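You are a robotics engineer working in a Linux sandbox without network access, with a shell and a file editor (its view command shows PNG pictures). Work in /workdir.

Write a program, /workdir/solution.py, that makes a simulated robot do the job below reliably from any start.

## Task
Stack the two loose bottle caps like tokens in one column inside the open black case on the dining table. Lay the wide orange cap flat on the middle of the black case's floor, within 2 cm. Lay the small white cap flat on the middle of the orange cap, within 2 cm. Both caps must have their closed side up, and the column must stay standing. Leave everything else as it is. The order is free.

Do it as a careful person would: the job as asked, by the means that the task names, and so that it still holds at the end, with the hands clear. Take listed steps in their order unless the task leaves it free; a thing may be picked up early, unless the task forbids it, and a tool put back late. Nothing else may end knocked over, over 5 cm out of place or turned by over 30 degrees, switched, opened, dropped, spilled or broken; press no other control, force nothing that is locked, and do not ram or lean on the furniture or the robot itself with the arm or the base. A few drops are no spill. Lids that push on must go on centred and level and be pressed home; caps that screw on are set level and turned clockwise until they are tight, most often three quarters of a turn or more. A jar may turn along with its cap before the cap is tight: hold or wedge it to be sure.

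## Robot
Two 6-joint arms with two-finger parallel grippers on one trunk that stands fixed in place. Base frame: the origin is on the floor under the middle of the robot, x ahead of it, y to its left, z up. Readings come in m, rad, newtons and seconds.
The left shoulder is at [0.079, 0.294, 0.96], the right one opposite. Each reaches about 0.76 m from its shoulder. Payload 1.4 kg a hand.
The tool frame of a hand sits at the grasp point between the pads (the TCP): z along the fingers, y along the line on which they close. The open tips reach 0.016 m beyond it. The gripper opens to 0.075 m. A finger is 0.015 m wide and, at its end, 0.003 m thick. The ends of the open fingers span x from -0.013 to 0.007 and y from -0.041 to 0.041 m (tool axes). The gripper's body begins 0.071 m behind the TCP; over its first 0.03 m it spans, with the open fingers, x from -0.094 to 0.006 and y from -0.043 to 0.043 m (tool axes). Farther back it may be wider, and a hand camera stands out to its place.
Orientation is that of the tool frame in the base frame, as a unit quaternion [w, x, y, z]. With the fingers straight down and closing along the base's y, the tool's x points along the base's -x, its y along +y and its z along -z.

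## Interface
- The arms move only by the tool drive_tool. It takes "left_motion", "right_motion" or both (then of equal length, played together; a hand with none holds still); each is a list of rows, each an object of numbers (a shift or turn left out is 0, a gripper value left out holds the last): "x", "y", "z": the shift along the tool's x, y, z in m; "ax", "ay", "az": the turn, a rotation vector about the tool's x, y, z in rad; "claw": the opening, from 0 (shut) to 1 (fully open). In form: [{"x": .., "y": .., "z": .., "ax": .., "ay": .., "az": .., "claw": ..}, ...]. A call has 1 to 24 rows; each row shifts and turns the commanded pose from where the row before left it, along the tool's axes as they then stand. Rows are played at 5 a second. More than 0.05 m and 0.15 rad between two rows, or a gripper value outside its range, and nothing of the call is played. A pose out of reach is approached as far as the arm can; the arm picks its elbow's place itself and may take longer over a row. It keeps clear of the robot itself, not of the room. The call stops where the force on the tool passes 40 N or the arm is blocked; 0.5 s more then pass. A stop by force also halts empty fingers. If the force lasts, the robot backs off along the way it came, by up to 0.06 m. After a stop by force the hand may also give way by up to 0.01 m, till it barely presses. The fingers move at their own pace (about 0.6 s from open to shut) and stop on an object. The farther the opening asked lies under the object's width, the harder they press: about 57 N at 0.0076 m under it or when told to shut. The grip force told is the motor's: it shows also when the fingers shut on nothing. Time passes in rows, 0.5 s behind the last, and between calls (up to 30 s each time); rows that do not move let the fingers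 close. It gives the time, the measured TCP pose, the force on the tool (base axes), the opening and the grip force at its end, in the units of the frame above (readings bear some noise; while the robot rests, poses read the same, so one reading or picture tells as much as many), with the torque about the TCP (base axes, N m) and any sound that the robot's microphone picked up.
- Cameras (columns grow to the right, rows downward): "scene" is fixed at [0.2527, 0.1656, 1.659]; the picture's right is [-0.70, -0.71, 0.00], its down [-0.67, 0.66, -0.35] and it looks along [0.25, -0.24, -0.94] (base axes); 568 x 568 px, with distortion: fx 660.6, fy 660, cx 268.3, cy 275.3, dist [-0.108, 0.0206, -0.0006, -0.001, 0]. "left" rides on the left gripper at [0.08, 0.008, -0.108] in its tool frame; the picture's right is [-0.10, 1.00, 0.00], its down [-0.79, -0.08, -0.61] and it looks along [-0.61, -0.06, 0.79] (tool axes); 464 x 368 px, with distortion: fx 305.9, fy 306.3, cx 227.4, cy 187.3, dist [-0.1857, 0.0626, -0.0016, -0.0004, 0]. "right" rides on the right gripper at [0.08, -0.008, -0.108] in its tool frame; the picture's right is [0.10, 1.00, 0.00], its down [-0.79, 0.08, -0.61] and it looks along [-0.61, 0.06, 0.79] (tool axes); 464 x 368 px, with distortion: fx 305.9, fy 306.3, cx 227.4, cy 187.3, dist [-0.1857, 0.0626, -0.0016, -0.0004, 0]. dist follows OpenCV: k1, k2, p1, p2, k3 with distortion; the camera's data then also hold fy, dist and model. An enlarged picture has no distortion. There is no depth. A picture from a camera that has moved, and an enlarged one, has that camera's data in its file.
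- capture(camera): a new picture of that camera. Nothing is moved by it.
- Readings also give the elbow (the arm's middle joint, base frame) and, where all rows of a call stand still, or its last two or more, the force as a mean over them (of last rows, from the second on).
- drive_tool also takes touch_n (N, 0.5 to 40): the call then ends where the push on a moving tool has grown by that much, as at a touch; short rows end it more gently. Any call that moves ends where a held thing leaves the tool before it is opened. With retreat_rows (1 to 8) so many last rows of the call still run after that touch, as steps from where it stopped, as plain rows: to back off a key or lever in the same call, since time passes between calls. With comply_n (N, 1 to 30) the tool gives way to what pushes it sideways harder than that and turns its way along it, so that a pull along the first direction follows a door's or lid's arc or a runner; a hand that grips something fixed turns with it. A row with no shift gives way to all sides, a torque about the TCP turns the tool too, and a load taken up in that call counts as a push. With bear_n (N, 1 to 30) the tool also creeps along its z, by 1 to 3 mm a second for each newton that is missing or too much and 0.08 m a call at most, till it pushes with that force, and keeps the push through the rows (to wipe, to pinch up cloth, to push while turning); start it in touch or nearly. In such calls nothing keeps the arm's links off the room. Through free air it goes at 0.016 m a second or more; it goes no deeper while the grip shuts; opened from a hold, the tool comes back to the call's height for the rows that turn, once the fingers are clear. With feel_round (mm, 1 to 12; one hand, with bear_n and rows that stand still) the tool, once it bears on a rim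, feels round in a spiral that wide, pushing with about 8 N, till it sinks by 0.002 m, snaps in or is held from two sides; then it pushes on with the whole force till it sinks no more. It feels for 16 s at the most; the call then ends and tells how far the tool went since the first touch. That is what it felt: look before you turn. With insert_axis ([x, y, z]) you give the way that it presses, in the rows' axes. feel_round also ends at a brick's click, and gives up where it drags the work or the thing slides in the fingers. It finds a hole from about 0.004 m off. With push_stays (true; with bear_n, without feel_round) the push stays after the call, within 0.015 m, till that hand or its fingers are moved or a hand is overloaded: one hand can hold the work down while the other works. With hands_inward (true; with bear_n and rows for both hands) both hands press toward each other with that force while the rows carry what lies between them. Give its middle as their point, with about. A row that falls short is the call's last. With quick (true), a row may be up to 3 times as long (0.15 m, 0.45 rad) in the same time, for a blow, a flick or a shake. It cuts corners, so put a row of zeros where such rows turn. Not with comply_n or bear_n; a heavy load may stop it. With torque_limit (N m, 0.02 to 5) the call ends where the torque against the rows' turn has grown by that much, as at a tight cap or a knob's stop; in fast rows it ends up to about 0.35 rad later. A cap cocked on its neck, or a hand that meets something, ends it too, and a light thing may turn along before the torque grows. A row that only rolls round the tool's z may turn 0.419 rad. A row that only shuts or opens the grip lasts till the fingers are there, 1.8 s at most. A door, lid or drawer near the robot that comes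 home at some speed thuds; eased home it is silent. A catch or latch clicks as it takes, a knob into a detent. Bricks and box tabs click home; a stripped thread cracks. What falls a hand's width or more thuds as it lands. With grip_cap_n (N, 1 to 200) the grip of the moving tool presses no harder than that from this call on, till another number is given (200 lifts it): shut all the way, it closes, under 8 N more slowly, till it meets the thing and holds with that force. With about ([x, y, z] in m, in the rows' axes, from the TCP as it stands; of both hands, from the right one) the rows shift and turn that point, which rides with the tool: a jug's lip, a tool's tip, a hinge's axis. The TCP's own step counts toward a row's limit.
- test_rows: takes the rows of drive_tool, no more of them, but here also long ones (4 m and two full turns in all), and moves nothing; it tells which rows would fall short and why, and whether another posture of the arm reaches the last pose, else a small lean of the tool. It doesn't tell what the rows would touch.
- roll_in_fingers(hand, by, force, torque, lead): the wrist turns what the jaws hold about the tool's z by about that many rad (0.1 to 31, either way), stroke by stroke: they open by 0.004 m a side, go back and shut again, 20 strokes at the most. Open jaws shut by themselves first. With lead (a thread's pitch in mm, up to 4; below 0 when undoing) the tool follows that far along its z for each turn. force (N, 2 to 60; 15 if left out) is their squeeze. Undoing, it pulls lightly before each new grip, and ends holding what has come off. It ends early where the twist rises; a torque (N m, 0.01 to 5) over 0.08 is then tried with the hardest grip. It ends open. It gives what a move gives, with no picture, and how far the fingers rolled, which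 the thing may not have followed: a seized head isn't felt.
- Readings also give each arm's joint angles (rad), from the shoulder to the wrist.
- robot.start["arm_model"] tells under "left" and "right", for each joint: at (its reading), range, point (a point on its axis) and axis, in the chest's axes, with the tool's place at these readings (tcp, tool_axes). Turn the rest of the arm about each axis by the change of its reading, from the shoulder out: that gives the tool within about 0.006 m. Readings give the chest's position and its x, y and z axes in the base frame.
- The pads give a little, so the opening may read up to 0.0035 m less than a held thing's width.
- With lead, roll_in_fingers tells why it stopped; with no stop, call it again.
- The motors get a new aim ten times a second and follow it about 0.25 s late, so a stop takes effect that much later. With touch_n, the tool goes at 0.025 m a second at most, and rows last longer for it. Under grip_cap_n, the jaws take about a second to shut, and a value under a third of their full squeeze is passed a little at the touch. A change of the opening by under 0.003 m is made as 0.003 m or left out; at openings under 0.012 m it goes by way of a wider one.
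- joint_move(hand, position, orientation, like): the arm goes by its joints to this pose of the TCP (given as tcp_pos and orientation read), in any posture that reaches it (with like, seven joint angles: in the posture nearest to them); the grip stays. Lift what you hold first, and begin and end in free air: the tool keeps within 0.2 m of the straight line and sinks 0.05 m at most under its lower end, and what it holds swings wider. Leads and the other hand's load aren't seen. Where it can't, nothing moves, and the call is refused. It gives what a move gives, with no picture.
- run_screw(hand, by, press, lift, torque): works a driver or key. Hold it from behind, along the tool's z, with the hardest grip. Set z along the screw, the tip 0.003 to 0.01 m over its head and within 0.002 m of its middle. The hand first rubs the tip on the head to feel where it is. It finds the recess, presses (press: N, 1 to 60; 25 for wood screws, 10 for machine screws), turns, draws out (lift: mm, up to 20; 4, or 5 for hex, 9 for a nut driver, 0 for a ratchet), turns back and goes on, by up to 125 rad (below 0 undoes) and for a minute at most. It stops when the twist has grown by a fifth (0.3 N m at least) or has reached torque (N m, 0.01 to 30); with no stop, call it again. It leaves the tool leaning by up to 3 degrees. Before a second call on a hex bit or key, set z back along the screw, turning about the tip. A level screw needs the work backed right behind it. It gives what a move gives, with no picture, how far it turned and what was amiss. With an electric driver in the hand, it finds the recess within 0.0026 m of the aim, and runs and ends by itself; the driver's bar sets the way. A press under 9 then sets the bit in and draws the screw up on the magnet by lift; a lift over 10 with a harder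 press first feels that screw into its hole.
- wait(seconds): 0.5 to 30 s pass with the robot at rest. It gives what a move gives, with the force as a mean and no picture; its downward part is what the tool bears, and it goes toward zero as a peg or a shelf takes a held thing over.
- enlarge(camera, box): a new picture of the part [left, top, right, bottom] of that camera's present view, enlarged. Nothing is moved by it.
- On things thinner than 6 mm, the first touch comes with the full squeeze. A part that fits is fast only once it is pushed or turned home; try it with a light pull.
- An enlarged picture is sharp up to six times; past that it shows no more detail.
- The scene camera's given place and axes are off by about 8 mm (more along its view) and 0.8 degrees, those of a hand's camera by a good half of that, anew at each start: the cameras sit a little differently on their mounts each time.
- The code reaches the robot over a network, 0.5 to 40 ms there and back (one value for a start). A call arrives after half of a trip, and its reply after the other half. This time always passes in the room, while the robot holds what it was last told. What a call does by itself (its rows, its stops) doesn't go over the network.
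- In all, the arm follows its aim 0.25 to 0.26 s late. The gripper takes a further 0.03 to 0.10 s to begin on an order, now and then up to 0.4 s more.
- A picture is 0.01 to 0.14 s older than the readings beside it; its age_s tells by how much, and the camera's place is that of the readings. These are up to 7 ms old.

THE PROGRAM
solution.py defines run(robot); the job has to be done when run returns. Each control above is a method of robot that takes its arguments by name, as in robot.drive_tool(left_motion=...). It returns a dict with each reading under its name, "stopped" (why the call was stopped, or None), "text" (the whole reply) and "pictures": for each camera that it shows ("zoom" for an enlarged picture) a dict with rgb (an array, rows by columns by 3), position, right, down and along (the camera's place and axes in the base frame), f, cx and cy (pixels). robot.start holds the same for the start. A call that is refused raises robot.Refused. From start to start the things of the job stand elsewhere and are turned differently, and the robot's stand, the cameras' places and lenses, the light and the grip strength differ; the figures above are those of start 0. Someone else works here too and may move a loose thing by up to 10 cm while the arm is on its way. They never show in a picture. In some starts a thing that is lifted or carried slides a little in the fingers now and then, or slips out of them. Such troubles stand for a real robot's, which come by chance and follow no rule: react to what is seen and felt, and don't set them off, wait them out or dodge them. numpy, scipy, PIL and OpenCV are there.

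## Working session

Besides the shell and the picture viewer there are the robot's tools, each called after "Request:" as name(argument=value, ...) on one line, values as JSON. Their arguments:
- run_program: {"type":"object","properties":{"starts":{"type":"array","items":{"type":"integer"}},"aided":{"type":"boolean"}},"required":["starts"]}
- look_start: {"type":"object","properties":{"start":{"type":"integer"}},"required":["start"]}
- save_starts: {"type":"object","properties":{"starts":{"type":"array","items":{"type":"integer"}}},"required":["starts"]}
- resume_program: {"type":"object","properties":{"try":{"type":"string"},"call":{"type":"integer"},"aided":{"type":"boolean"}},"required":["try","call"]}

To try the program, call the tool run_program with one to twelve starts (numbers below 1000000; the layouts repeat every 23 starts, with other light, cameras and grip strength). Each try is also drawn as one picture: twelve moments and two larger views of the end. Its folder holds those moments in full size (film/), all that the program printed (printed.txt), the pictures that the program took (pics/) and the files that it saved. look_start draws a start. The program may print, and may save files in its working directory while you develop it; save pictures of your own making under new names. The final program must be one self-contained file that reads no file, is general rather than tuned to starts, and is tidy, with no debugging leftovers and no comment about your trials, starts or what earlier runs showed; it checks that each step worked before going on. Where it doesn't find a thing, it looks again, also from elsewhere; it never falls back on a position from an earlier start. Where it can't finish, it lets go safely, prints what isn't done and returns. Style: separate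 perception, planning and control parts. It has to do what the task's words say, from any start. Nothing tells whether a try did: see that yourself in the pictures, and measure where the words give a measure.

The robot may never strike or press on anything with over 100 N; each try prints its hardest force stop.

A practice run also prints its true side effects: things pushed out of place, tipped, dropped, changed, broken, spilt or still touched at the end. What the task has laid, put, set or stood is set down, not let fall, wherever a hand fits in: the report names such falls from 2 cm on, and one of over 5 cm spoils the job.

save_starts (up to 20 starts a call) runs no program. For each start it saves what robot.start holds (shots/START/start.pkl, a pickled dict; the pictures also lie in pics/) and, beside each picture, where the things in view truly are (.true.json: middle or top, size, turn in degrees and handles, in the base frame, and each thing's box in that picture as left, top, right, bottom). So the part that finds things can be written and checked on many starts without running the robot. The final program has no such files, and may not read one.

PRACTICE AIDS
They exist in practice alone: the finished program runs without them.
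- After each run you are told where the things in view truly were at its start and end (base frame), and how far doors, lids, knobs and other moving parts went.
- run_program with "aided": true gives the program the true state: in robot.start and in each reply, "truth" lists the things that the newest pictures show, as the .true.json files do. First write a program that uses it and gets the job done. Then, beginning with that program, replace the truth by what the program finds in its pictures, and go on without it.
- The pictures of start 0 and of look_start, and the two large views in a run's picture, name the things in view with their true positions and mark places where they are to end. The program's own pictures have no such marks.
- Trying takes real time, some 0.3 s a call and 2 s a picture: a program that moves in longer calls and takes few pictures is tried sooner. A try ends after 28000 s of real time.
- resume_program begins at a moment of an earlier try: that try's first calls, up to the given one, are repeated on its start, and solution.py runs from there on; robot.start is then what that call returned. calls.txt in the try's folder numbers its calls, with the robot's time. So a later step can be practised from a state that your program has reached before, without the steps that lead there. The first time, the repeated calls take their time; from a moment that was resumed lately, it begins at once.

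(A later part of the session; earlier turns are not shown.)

Request:
run_program(starts=[812001,812002,812003,812004,812005,812006,812007,812008,812009,812010,812011,812012])

```text
start 812001: the program ran to its end; ended at 112 s after 74 calls; force stops 0; side effects: none; picture: runs/022_start812001/film.png
truly, at the start (base frame, m): detergent bottle cap middle [0.487, -0.063, 0.77], turned -45.0 degrees; black case top [0.625, -0.092, 0.764], turned -139.0 degrees; lotion bottle cap middle [0.558, 0.008, 0.769], turned -45.0 degrees; aa battery middle [0.438, 0.029, 0.767], turned -45.0 degrees; storage case middle [0.625, -0.092, 0.779], turned -139.0 degrees; plastic carrier bag middle [0.489, 0.422, 0.806]; overshoe pouch middle [0.695, 0.237, 0.769], turned -105.0 degrees
truly, at the end (base frame, m): detergent bottle cap middle [0.626, -0.093, 0.774], turned -51.0 degrees; black case top [0.625, -0.092, 0.764], turned -139.0 degrees; lotion bottle cap middle [0.624, -0.094, 0.793], turned -41.0 degrees; plastic carrier bag middle [0.489, 0.422, 0.806]
The right hand moves the orange cap to the black case.
The right hand moves the white cap to the orange cap.
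The orange cap lies 1 mm from the middle of the black case.
The white cap lies 3 mm from the middle of the orange cap.

start 812002: the program ran to its end; ended at 112 s after 72 calls; force stops 0; side effects: none; picture: runs/022_start812002/film.png
truly, at the start (base frame, m): detergent bottle cap middle [0.302, 0.122, 0.77], turned -45.0 degrees; black case top [0.586, -0.013, 0.764], turned -57.0 degrees; lotion bottle cap middle [0.373, 0.193, 0.769], turned -45.0 degrees; aa battery middle [0.253, 0.214, 0.767], turned -45.0 degrees; plastic carrier bag middle [0.524, 0.387, 0.806]; storage case middle [0.586, -0.013, 0.779], turned -57.0 degrees; overshoe pouch middle [0.731, 0.201, 0.769], turned -105.0 degrees
truly, at the end (base frame, m): detergent bottle cap middle [0.587, -0.011, 0.774], turned -80.0 degrees; black case top [0.586, -0.013, 0.764], turned -57.0 degrees; lotion bottle cap middle [0.585, -0.012, 0.793], turned -75.0 degrees; plastic carrier bag middle [0.524, 0.387, 0.805]; aa battery middle [0.253, 0.214, 0.767], turned -45.0 degrees
The right hand moves the orange cap to the black case.
The right hand moves the white cap to the orange cap.
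The orange cap lies 3 mm from the middle of the black case.
The white cap lies 2 mm from the middle of the orange cap.

start 812003: the program ran to its end; ended at 176 s after 111 calls; force stops 0; side effects: none; picture: runs/022_start812003/film.png
truly, at the start (base frame, m): detergent bottle cap middle [0.487, 0.091, 0.77], turned -45.0 degrees; black case top [0.569, -0.126, 0.764], turned -62.0 degrees; lotion bottle cap middle [0.558, 0.162, 0.769], turned -45.0 degrees; aa battery middle [0.438, 0.183, 0.767], turned -45.0 degrees; storage case middle [0.569, -0.126, 0.779], turned -62.0 degrees; plastic carrier bag middle [0.56, 0.422, 0.806]
truly, at the end (base frame, m): detergent bottle cap middle [0.57, -0.123, 0.774], turned -67.0 degrees; black case top [0.569, -0.126, 0.764], turned -62.0 degrees; lotion bottle cap middle [0.568, -0.121, 0.793], turned -78.0 degrees; plastic carrier bag middle [0.56, 0.422, 0.806]; aa battery middle [0.438, 0.183, 0.767], turned -45.0 degrees
The right hand moves the orange cap to the black case.
The left hand moves the white cap to the bare table.
The right hand moves the white cap to the orange cap.
The orange cap lies 2 mm from the middle of the black case.
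The white cap lies 3 mm from the middle of the orange cap.

start 812004: the program ran to its end; ended at 111 s after 74 calls; force stops 0; side effects: none; picture: runs/022_start812004/film.png
truly, at the start (base frame, m): detergent bottle cap middle [0.347, 0.218, 0.77], turned -45.0 degrees; black case top [0.612, 0.11, 0.764], turned 153.0 degrees; lotion bottle cap middle [0.418, 0.289, 0.769], turned -45.0 degrees; aa battery middle [0.298, 0.31, 0.767], turned -45.0 degrees; storage case middle [0.612, 0.11, 0.779], turned 153.0 degrees; plastic carrier bag middle [0.595, 0.457, 0.806]
truly, at the end (base frame, m): detergent bottle cap middle [0.611, 0.113, 0.774], turned -48.0 degrees; black case top [0.611, 0.11, 0.764], turned 153.0 degrees; lotion bottle cap middle [0.608, 0.114, 0.793], turned -64.0 degrees; aa battery middle [0.298, 0.31, 0.767], turned -45.0 degrees; plastic carrier bag middle [0.595, 0.457, 0.806]
The left hand moves the orange cap to the black case.
The left hand moves the white cap to the orange cap.
The orange cap lies 3 mm from the middle of the black case.
The white cap lies 3 mm from the middle of the orange cap.

start 812005: the program ran to its end; ended at 126 s after 85 calls; force stops 0; side effects: none; picture: runs/022_start812005/film.png
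truly, at the start (base frame, m): detergent bottle cap middle [0.308, 0.116, 0.77], turned -45.0 degrees; black case top [0.531, -0.057, 0.764], turned 76.0 degrees; lotion bottle cap middle [0.379, 0.187, 0.769], turned -45.0 degrees; aa battery middle [0.259, 0.208, 0.767], turned -45.0 degrees; plastic carrier bag middle [0.489, 0.422, 0.806]; storage case middle [0.531, -0.057, 0.779], turned 76.0 degrees; overshoe pouch middle [0.695, 0.237, 0.769], turned -105.0 degrees
truly, at the end (base frame, m): detergent bottle cap middle [0.532, -0.059, 0.774], turned -94.0 degrees; black case top [0.531, -0.057, 0.764], turned 76.0 degrees; lotion bottle cap middle [0.529, -0.057, 0.793], turned -62.0 degrees; plastic carrier bag middle [0.489, 0.422, 0.805]; aa battery middle [0.259, 0.208, 0.767], turned -45.0 degrees
The right hand moves the orange cap to the black case.
The left hand moves the white cap to the orange cap.
The orange cap lies 1 mm from the middle of the black case.
The white cap lies 3 mm from the middle of the orange cap.

start 812006: the program ran to its end; ended at 141 s after 88 calls; force stops 0; side effects: none; picture: runs/022_start812006/film.png
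truly, at the start (base frame, m): detergent bottle cap middle [0.528, 0.061, 0.77], turned -45.0 degrees; black case top [0.631, -0.011, 0.764], turned -143.0 degrees; lotion bottle cap middle [0.598, 0.132, 0.769], turned -45.0 degrees; aa battery middle [0.478, 0.153, 0.767], turned -45.0 degrees; plastic carrier bag middle [0.595, 0.387, 0.806]; storage case middle [0.631, -0.011, 0.779], turned -143.0 degrees
truly, at the end (base frame, m): detergent bottle cap middle [0.625, -0.012, 0.774], turned -42.0 degrees; black case top [0.633, -0.01, 0.764], turned -143.0 degrees; lotion bottle cap middle [0.623, -0.01, 0.793], turned -57.0 degrees; plastic carrier bag middle [0.595, 0.386, 0.805]
The right hand moves the orange cap to the black case.
The left hand moves the white cap to the orange cap.
The orange cap lies 9 mm from the middle of the black case.
The white cap lies 3 mm from the middle of the orange cap.

start 812007: the program ran to its end; ended at 115 s after 79 calls; force stops 0; side effects: none; picture: runs/022_start812007/film.png
truly, at the start (base frame, m): detergent bottle cap middle [0.334, 0.161, 0.77], turned -45.0 degrees; black case top [0.612, 0.019, 0.764], turned -118.0 degrees; lotion bottle cap middle [0.404, 0.232, 0.769], turned -45.0 degrees; aa battery middle [0.284, 0.253, 0.767], turned -45.0 degrees; plastic carrier bag middle [0.524, 0.458, 0.806]; storage case middle [0.612, 0.019, 0.779], turned -118.0 degrees
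truly, at the end (base frame, m): detergent bottle cap middle [0.616, 0.012, 0.774], turned -38.0 degrees; black case top [0.612, 0.019, 0.764], turned -118.0 degrees; lotion bottle cap middle [0.619, 0.009, 0.793], turned -69.0 degrees; plastic carrier bag middle [0.524, 0.457, 0.805]; aa battery middle [0.284, 0.253, 0.767], turned -45.0 degrees
The left hand moves the orange cap to the black case.
The left hand moves the white cap to the orange cap.
The orange cap lies 8 mm from the middle of the black case.
The white cap lies 4 mm from the middle of the orange cap.

start 812008: the program ran to its end; ended at 131 s after 87 calls; force stops 0; side effects: none; picture: runs/022_start812008/film.png
truly, at the start (base frame, m): detergent bottle cap middle [0.392, 0.103, 0.77], turned -45.0 degrees; black case top [0.555, -0.032, 0.764], turned 137.0 degrees; lotion bottle cap middle [0.463, 0.173, 0.769], turned -45.0 degrees; aa battery middle [0.343, 0.194, 0.767], turned -45.0 degrees; plastic carrier bag middle [0.56, 0.422, 0.806]; storage case middle [0.555, -0.032, 0.779], turned 137.0 degrees
truly, at the end (base frame, m): detergent bottle cap middle [0.557, -0.032, 0.774], turned -69.0 degrees; black case top [0.555, -0.032, 0.764], turned 137.0 degrees; lotion bottle cap middle [0.56, -0.034, 0.793], turned -60.0 degrees; plastic carrier bag middle [0.56, 0.422, 0.806]; aa battery middle [0.343, 0.194, 0.767], turned -45.0 degrees
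The right hand moves the orange cap to the black case.
The left hand moves the white cap to the orange cap.
The orange cap lies 2 mm from the middle of the black case.
The white cap lies 3 mm from the middle of the orange cap.

start 812009: the program ran to its end; ended at 105 s after 73 calls; force stops 0; side effects: none; picture: runs/022_start812009/film.png
truly, at the start (base frame, m): detergent bottle cap middle [0.342, 0.082, 0.77], turned -45.0 degrees; black case top [0.477, -0.013, 0.764], turned 75.0 degrees; lotion bottle cap middle [0.413, 0.153, 0.769], turned -45.0 degrees; aa battery middle [0.293, 0.174, 0.767], turned -45.0 degrees; plastic carrier bag middle [0.524, 0.387, 0.806]; storage case middle [0.477, -0.013, 0.779], turned 75.0 degrees; overshoe pouch middle [0.731, 0.201, 0.769], turned -105.0 degrees
truly, at the end (base frame, m): detergent bottle cap middle [0.479, -0.018, 0.774], turned -43.0 degrees; black case top [0.477, -0.014, 0.764], turned 75.0 degrees; lotion bottle cap middle [0.476, -0.017, 0.793], turned -59.0 degrees; plastic carrier bag middle [0.524, 0.387, 0.805]; aa battery middle [0.293, 0.174, 0.767], turned -45.0 degrees
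The left hand moves the orange cap to the black case.
The left hand moves the white cap to the orange cap.
The orange cap lies 4 mm from the middle of the black case.
The white cap lies 3 mm from the middle of the orange cap.

start 812010: the program ran to its end; ended at 113 s after 74 calls; force stops 0; side effects: none; picture: runs/022_start812010/film.png
truly, at the start (base frame, m): detergent bottle cap middle [0.275, 0.149, 0.77], turned -45.0 degrees; black case top [0.504, -0.053, 0.764], turned 90.0 degrees; lotion bottle cap middle [0.346, 0.22, 0.769], turned -45.0 degrees; aa battery middle [0.226, 0.241, 0.767], turned -45.0 degrees; plastic carrier bag middle [0.489, 0.422, 0.806]; storage case middle [0.504, -0.053, 0.779], turned 90.0 degrees; overshoe pouch middle [0.695, 0.237, 0.769], turned -105.0 degrees
truly, at the end (base frame, m): detergent bottle cap middle [0.503, -0.051, 0.774], turned -82.0 degrees; black case top [0.504, -0.053, 0.764], turned 90.0 degrees; lotion bottle cap middle [0.503, -0.051, 0.793], turned -79.0 degrees; plastic carrier bag middle [0.489, 0.422, 0.806]; aa battery middle [0.226, 0.241, 0.767], turned -45.0 degrees
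The right hand moves the orange cap to the black case.
The right hand moves the white cap to the orange cap.
The orange cap lies 3 mm from the middle of the black case.
The white cap lies 0 mm from the middle of the orange cap.

start 812011: the program ran to its end; ended at 130 s after 82 calls; force stops 0; side effects: none; picture: runs/022_start812011/film.png
truly, at the start (base frame, m): detergent bottle cap middle [0.314, 0.181, 0.77], turned -45.0 degrees; black case top [0.573, -0.035, 0.764], turned -89.0 degrees; lotion bottle cap middle [0.385, 0.252, 0.769], turned -45.0 degrees; aa battery middle [0.265, 0.273, 0.767], turned -45.0 degrees; plastic carrier bag middle [0.524, 0.457, 0.806]; storage case middle [0.573, -0.035, 0.779], turned -89.0 degrees
truly, at the end (base frame, m): detergent bottle cap middle [0.571, -0.037, 0.774], turned -76.0 degrees; black case top [0.573, -0.035, 0.764], turned -89.0 degrees; lotion bottle cap middle [0.57, -0.033, 0.793], turned -72.0 degrees; plastic carrier bag middle [0.524, 0.457, 0.805]; aa battery middle [0.265, 0.273, 0.767], turned -45.0 degrees
The right hand moves the orange cap to the black case.
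The left hand moves the white cap to the orange cap.
The orange cap lies 4 mm from the middle of the black case.
The white cap lies 4 mm from the middle of the orange cap.

start 812012: the program ran to its end; ended at 123 s after 86 calls; force stops 0; side effects: none; picture: runs/022_start812012/film.png
truly, at the start (base frame, m): detergent bottle cap middle [0.334, 0.161, 0.77], turned -45.0 degrees; black case top [0.583, -0.07, 0.764], turned 81.0 degrees; lotion bottle cap middle [0.405, 0.231, 0.769], turned -45.0 degrees; aa battery middle [0.285, 0.252, 0.767], turned -45.0 degrees; plastic carrier bag middle [0.56, 0.422, 0.806]; storage case middle [0.583, -0.07, 0.779], turned 81.0 degrees
truly, at the end (base frame, m): detergent bottle cap middle [0.585, -0.07, 0.774], turned -96.0 degrees; black case top [0.583, -0.07, 0.764], turned 81.0 degrees; lotion bottle cap middle [0.588, -0.07, 0.793], turned -79.0 degrees; aa battery middle [0.285, 0.252, 0.767], turned -45.0 degrees; plastic carrier bag middle [0.56, 0.422, 0.806]
The right hand moves the orange cap to the black case.
The right hand moves the white cap to the orange cap.
The orange cap lies 2 mm from the middle of the black case.
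The white cap lies 3 mm from the middle of the orange cap.
```

```bash
cd /workdir; cmp solution.py dev/final_v2.py && echo same; wc -l solution.py; ls runs | tail -15
```

```text
same
1323 solution.py
021_start70021
021_start70022
021_start70023
022_start812001
022_start812002
022_start812003
022_start812004
022_start812005
022_start812006
022_start812007
022_start812008
022_start812009
022_start812010
022_start812011
022_start812012
```

Request:
run_program(starts=[812013,812014,812015,812016,812017,812018,812019,812020,812021,812022,812023])

```text
start 812013: the program ran to its end; ended at 112 s after 70 calls; force stops 0; side effects: none; picture: runs/023_start812013/film.png
truly, at the start (base frame, m): detergent bottle cap middle [0.351, 0.144, 0.77], turned -45.0 degrees; black case top [0.557, -0.1, 0.764], turned 42.0 degrees; lotion bottle cap middle [0.422, 0.214, 0.769], turned -45.0 degrees; aa battery middle [0.302, 0.235, 0.767], turned -45.0 degrees; plastic carrier bag middle [0.524, 0.458, 0.806]; storage case middle [0.557, -0.1, 0.779], turned 42.0 degrees
truly, at the end (base frame, m): detergent bottle cap middle [0.556, -0.1, 0.774], turned -95.0 degrees; black case top [0.557, -0.1, 0.764], turned 42.0 degrees; lotion bottle cap middle [0.553, -0.1, 0.793], turned -80.0 degrees; plastic carrier bag middle [0.524, 0.458, 0.806]; aa battery middle [0.302, 0.235, 0.767], turned -45.0 degrees
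The right hand moves the orange cap to the black case.
The right hand moves the white cap to the orange cap.
The orange cap lies 2 mm from the middle of the black case.
The white cap lies 3 mm from the middle of the orange cap.

start 812014: the program ran to its end; ended at 119 s after 74 calls; force stops 0; side effects: none; picture: runs/023_start812014/film.png
truly, at the start (base frame, m): detergent bottle cap middle [0.305, 0.19, 0.77], turned -45.0 degrees; black case top [0.53, -0.001, 0.764], turned 103.0 degrees; lotion bottle cap middle [0.376, 0.26, 0.769], turned -45.0 degrees; aa battery middle [0.256, 0.281, 0.767], turned -45.0 degrees; storage case middle [0.53, -0.001, 0.779], turned 103.0 degrees; plastic carrier bag middle [0.524, 0.458, 0.806]
truly, at the end (base frame, m): detergent bottle cap middle [0.529, 0.001, 0.774], turned -80.0 degrees; black case top [0.53, -0.001, 0.764], turned 103.0 degrees; lotion bottle cap middle [0.529, 0.0, 0.793], turned -72.0 degrees; aa battery middle [0.256, 0.281, 0.767], turned -45.0 degrees; plastic carrier bag middle [0.524, 0.457, 0.805]
The right hand moves the orange cap to the black case.
The left hand moves the white cap to the orange cap.
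The orange cap lies 3 mm from the middle of the black case.
The white cap lies 1 mm from the middle of the orange cap.

start 812015: the program ran to its end; ended at 119 s after 77 calls; force stops 0; side effects: none; picture: runs/023_start812015/film.png
truly, at the start (base frame, m): detergent bottle cap middle [0.439, 0.043, 0.77], turned -45.0 degrees; black case top [0.639, -0.076, 0.764], turned -163.0 degrees; lotion bottle cap middle [0.51, 0.114, 0.769], turned -45.0 degrees; aa battery middle [0.39, 0.135, 0.767], turned -45.0 degrees; plastic carrier bag middle [0.524, 0.387, 0.806]; storage case middle [0.639, -0.076, 0.779], turned -163.0 degrees; overshoe pouch middle [0.731, 0.201, 0.769], turned -105.0 degrees
truly, at the end (base frame, m): detergent bottle cap middle [0.637, -0.074, 0.774], turned -68.0 degrees; black case top [0.639, -0.076, 0.764], turned -163.0 degrees; lotion bottle cap middle [0.636, -0.072, 0.793], turned -69.0 degrees; plastic carrier bag middle [0.524, 0.387, 0.806]; aa battery middle [0.39, 0.135, 0.767], turned -45.0 degrees
The right hand moves the orange cap to the black case.
The right hand moves the white cap to the orange cap.
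The orange cap lies 4 mm from the middle of the black case.
The white cap lies 2 mm from the middle of the orange cap.

start 812016: the program ran to its end; ended at 114 s after 72 calls; force stops 0; side effects: none; picture: runs/023_start812016/film.png
truly, at the start (base frame, m): detergent bottle cap middle [0.361, 0.063, 0.77], turned -45.0 degrees; black case top [0.654, -0.052, 0.764], turned -146.0 degrees; lotion bottle cap middle [0.432, 0.134, 0.769], turned -45.0 degrees; aa battery middle [0.312, 0.155, 0.767], turned -45.0 degrees; storage case middle [0.654, -0.052, 0.779], turned -146.0 degrees; overshoe pouch middle [0.554, 0.378, 0.769], turned -105.0 degrees; plastic carrier bag middle [0.348, 0.563, 0.806]
truly, at the end (base frame, m): detergent bottle cap middle [0.65, -0.052, 0.774], turned -25.0 degrees; black case top [0.654, -0.052, 0.764], turned -146.0 degrees; lotion bottle cap middle [0.647, -0.053, 0.793], turned -69.0 degrees; plastic carrier bag middle [0.348, 0.563, 0.806]; kitchen scale tare button middle [0.395, -0.742, 0.869], slid to -0.0 (shut 0.0, open 0.002); overshoe pouch middle [0.554, 0.378, 0.769], turned -105.0 degrees; kitchen scale middle [0.495, -0.764, 0.859], turned -135.0 degrees; striped dish sponge middle [0.595, 0.577, 0.779]; shower cap sachet middle [0.59, 0.601, 0.77], turned -71.0 degrees; aa battery middle [0.312, 0.155, 0.767], turned -45.0 degrees; dust mask sachet middle [0.618, 0.522, 0.763], turned -63.0 degrees; spray bottle trigger middle [0.304, -0.917, 1.075], turned to -0.0 degrees (shut 0.0, open 20.0); net scourer middle [0.536, 0.731, 0.768]
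truly, parts that move: kitchen scale tare button slides from 0 (shut) to 2 (open) mm: -0 at the start, -0 to -0 on the way, -0 at the end; spray bottle trigger turns from 0 (shut) to 20 (open) degrees: -0 at the start, -0 to -0 on the way, -0 at the end
The right hand moves the orange cap to the black case.
The right hand moves the white cap to the orange cap.
The orange cap lies 4 mm from the middle of the black case.
The white cap lies 3 mm from the middle of the orange cap.

start 812017: the program ran to its end; ended at 119 s after 77 calls; force stops 0; side effects: none; picture: runs/023_start812017/film.png
truly, at the start (base frame, m): detergent bottle cap middle [0.448, 0.048, 0.77], turned -45.0 degrees; black case top [0.646, -0.092, 0.764], turned -113.0 degrees; lotion bottle cap middle [0.518, 0.118, 0.769], turned -45.0 degrees; aa battery middle [0.398, 0.139, 0.767], turned -45.0 degrees; plastic carrier bag middle [0.524, 0.458, 0.806]; storage case middle [0.646, -0.092, 0.779], turned -113.0 degrees
truly, at the end (base frame, m): detergent bottle cap middle [0.648, -0.092, 0.774], turned -53.0 degrees; black case top [0.646, -0.092, 0.764], turned -113.0 degrees; lotion bottle cap middle [0.646, -0.094, 0.793], turned -68.0 degrees; plastic carrier bag middle [0.524, 0.458, 0.806]; aa battery middle [0.398, 0.139, 0.767], turned -45.0 degrees
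The right hand moves the orange cap to the black case.
The right hand moves the white cap to the orange cap.
The orange cap lies 1 mm from the middle of the black case.
The white cap lies 3 mm from the middle of the orange cap.

start 812018: the program ran to its end; ended at 114 s after 77 calls; force stops 0; side effects: none; picture: runs/023_start812018/film.png
truly, at the start (base frame, m): detergent bottle cap middle [0.375, 0.049, 0.77], turned -45.0 degrees; black case top [0.573, -0.061, 0.764], turned 157.0 degrees; lotion bottle cap middle [0.445, 0.12, 0.769], turned -45.0 degrees; aa battery middle [0.325, 0.141, 0.767], turned -45.0 degrees; plastic carrier bag middle [0.524, 0.387, 0.806]; storage case middle [0.573, -0.061, 0.779], turned 157.0 degrees
truly, at the end (base frame, m): detergent bottle cap middle [0.571, -0.067, 0.774], turned -53.0 degrees; black case top [0.573, -0.061, 0.764], turned 157.0 degrees; lotion bottle cap middle [0.568, -0.071, 0.793], turned -68.0 degrees; plastic carrier bag middle [0.524, 0.387, 0.806]; aa battery middle [0.325, 0.141, 0.767], turned -45.0 degrees
The right hand moves the orange cap to the black case.
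The right hand moves the white cap to the orange cap.
The orange cap lies 7 mm from the middle of the black case.
The white cap lies 5 mm from the middle of the orange cap.

start 812019: the program ran to its end; ended at 111 s after 72 calls; force stops 0; side effects: none; picture: runs/023_start812019/film.png
truly, at the start (base frame, m): detergent bottle cap middle [0.291, 0.133, 0.77], turned -45.0 degrees; black case top [0.52, -0.073, 0.764], turned 132.0 degrees; lotion bottle cap middle [0.362, 0.204, 0.769], turned -45.0 degrees; aa battery middle [0.242, 0.225, 0.767], turned -45.0 degrees; plastic carrier bag middle [0.524, 0.387, 0.806]; storage case middle [0.52, -0.073, 0.779], turned 132.0 degrees
truly, at the end (base frame, m): detergent bottle cap middle [0.52, -0.073, 0.774], turned -83.0 degrees; black case top [0.52, -0.073, 0.764], turned 132.0 degrees; lotion bottle cap middle [0.517, -0.074, 0.793], turned -80.0 degrees; plastic carrier bag middle [0.524, 0.387, 0.805]; aa battery middle [0.242, 0.225, 0.767], turned -45.0 degrees
The right hand moves the orange cap to the black case.
The right hand moves the white cap to the orange cap.
The orange cap lies 0 mm from the middle of the black case.
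The white cap lies 3 mm from the middle of the orange cap.

start 812020: the program ran to its end; ended at 187 s after 119 calls; force stops 0; side effects: none; picture: runs/023_start812020/film.png
truly, at the start (base frame, m): detergent bottle cap middle [0.565, 0.001, 0.77], turned -45.0 degrees; black case top [0.663, -0.138, 0.764], turned -5.0 degrees; lotion bottle cap middle [0.636, 0.072, 0.769], turned -45.0 degrees; aa battery middle [0.516, 0.093, 0.767], turned -45.0 degrees; storage case middle [0.663, -0.138, 0.779], turned -5.0 degrees
truly, at the end (base frame, m): detergent bottle cap middle [0.658, -0.139, 0.774], turned -78.0 degrees; black case top [0.663, -0.138, 0.764], turned -5.0 degrees; lotion bottle cap middle [0.653, -0.143, 0.793], turned -78.0 degrees; plastic carrier bag middle [0.595, 0.458, 0.806]
The right hand moves the orange cap to the black case.
The left hand moves the white cap to the bare table.
The right hand moves the white cap to the orange cap.
The orange cap lies 7 mm from the middle of the black case.
The white cap lies 6 mm from the middle of the orange cap.

start 812021: the program ran to its end; ended at 110 s after 70 calls; force stops 0; side effects: none; picture: runs/023_start812021/film.png
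truly, at the start (base frame, m): detergent bottle cap middle [0.439, 0.043, 0.77], turned -45.0 degrees; black case top [0.544, -0.131, 0.764], turned 67.0 degrees; lotion bottle cap middle [0.51, 0.114, 0.769], turned -45.0 degrees; aa battery middle [0.39, 0.135, 0.767], turned -45.0 degrees; storage case middle [0.544, -0.131, 0.779], turned 67.0 degrees; plastic carrier bag middle [0.524, 0.387, 0.806]; overshoe pouch middle [0.73, 0.202, 0.769], turned -105.0 degrees
truly, at the end (base frame, m): detergent bottle cap middle [0.542, -0.132, 0.774], turned -82.0 degrees; black case top [0.544, -0.131, 0.764], turned 67.0 degrees; lotion bottle cap middle [0.54, -0.135, 0.793], turned -68.0 degrees; plastic carrier bag middle [0.524, 0.387, 0.806]; aa battery middle [0.39, 0.135, 0.767], turned -45.0 degrees
The right hand moves the orange cap to the black case.
The right hand moves the white cap to the orange cap.
The orange cap lies 3 mm from the middle of the black case.
The white cap lies 3 mm from the middle of the orange cap.

start 812022: the program ran to its end; ended at 115 s after 73 calls; force stops 0; side effects: none; picture: runs/023_start812022/film.png
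truly, at the start (base frame, m): detergent bottle cap middle [0.46, -0.035, 0.77], turned -45.0 degrees; black case top [0.662, -0.208, 0.764], turned -93.0 degrees; lotion bottle cap middle [0.53, 0.035, 0.769], turned -45.0 degrees; aa battery middle [0.41, 0.056, 0.767], turned -45.0 degrees; storage case middle [0.662, -0.208, 0.779], turned -93.0 degrees; plastic carrier bag middle [0.524, 0.387, 0.806]
truly, at the end (base frame, m): detergent bottle cap middle [0.659, -0.209, 0.774], turned -68.0 degrees; black case top [0.662, -0.208, 0.764], turned -93.0 degrees; lotion bottle cap middle [0.658, -0.211, 0.793], turned -70.0 degrees; plastic carrier bag middle [0.524, 0.387, 0.806]
The right hand moves the orange cap to the black case.
The right hand moves the white cap to the orange cap.
The orange cap lies 3 mm from the middle of the black case.
The white cap lies 2 mm from the middle of the orange cap.

start 812023: the program ran to its end; ended at 118 s after 81 calls; force stops 0; side effects: none; picture: runs/023_start812023/film.png
truly, at the start (base frame, m): detergent bottle cap middle [0.453, -0.014, 0.77], turned -45.0 degrees; black case top [0.681, -0.077, 0.764], turned -93.0 degrees; lotion bottle cap middle [0.523, 0.057, 0.769], turned -45.0 degrees; aa battery middle [0.403, 0.078, 0.767], turned -45.0 degrees; storage case middle [0.681, -0.077, 0.779], turned -93.0 degrees; plastic carrier bag middle [0.595, 0.387, 0.806]
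truly, at the end (base frame, m): detergent bottle cap middle [0.686, -0.073, 0.774], turned -77.0 degrees; black case top [0.683, -0.076, 0.764], turned -93.0 degrees; lotion bottle cap middle [0.685, -0.072, 0.793], turned -64.0 degrees; plastic carrier bag middle [0.595, 0.387, 0.806]
The right hand moves the orange cap to the black case.
The right hand moves the white cap to the orange cap.
The orange cap lies 4 mm from the middle of the black case.
The white cap lies 1 mm from the middle of the orange cap.
```

View /workdir/runs/023_start812023/film.png

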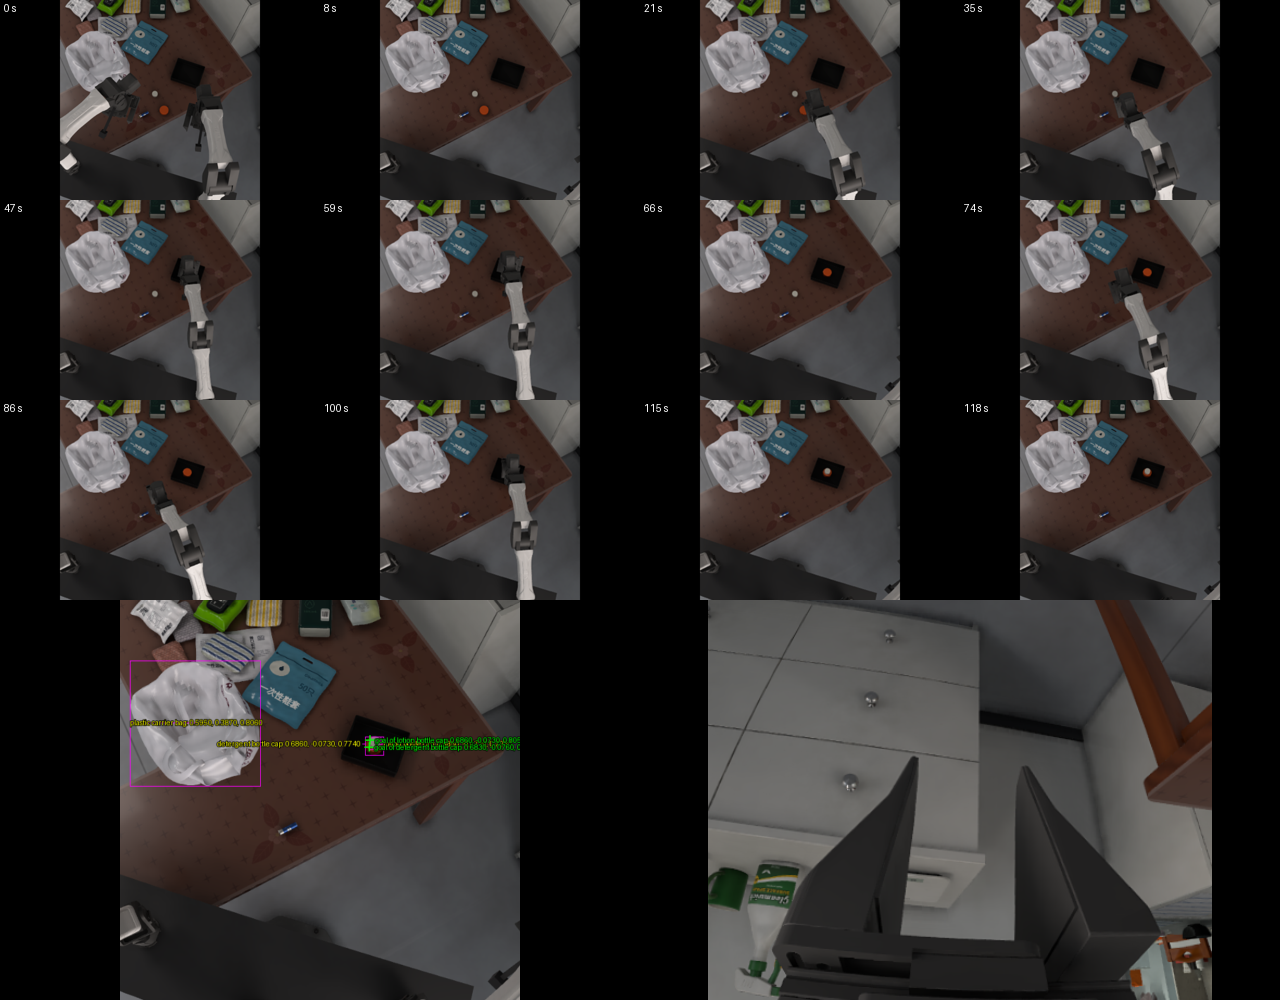

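View /workdir/runs/023_start812020/film.png

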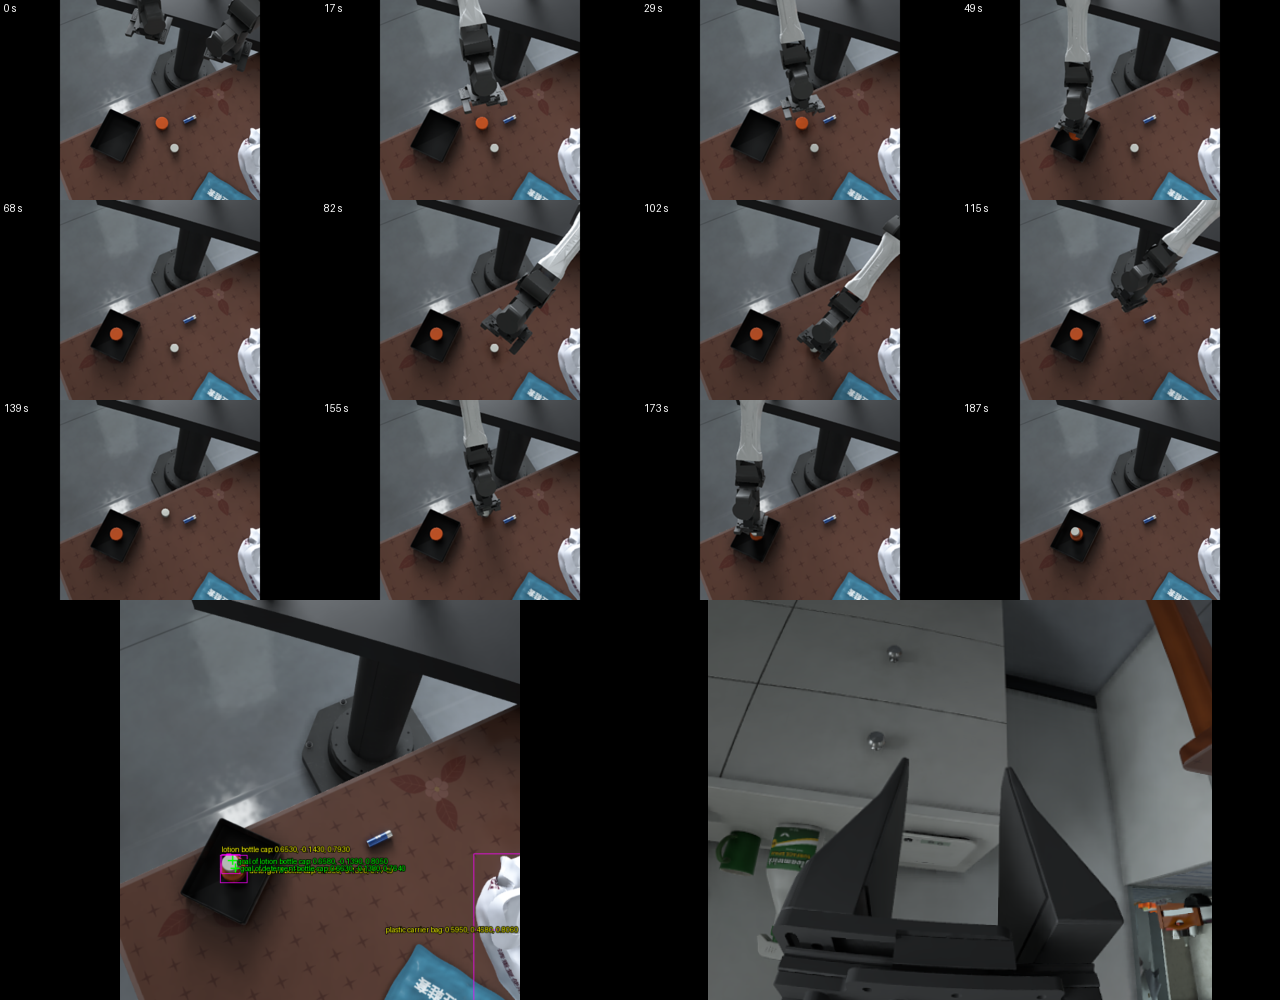

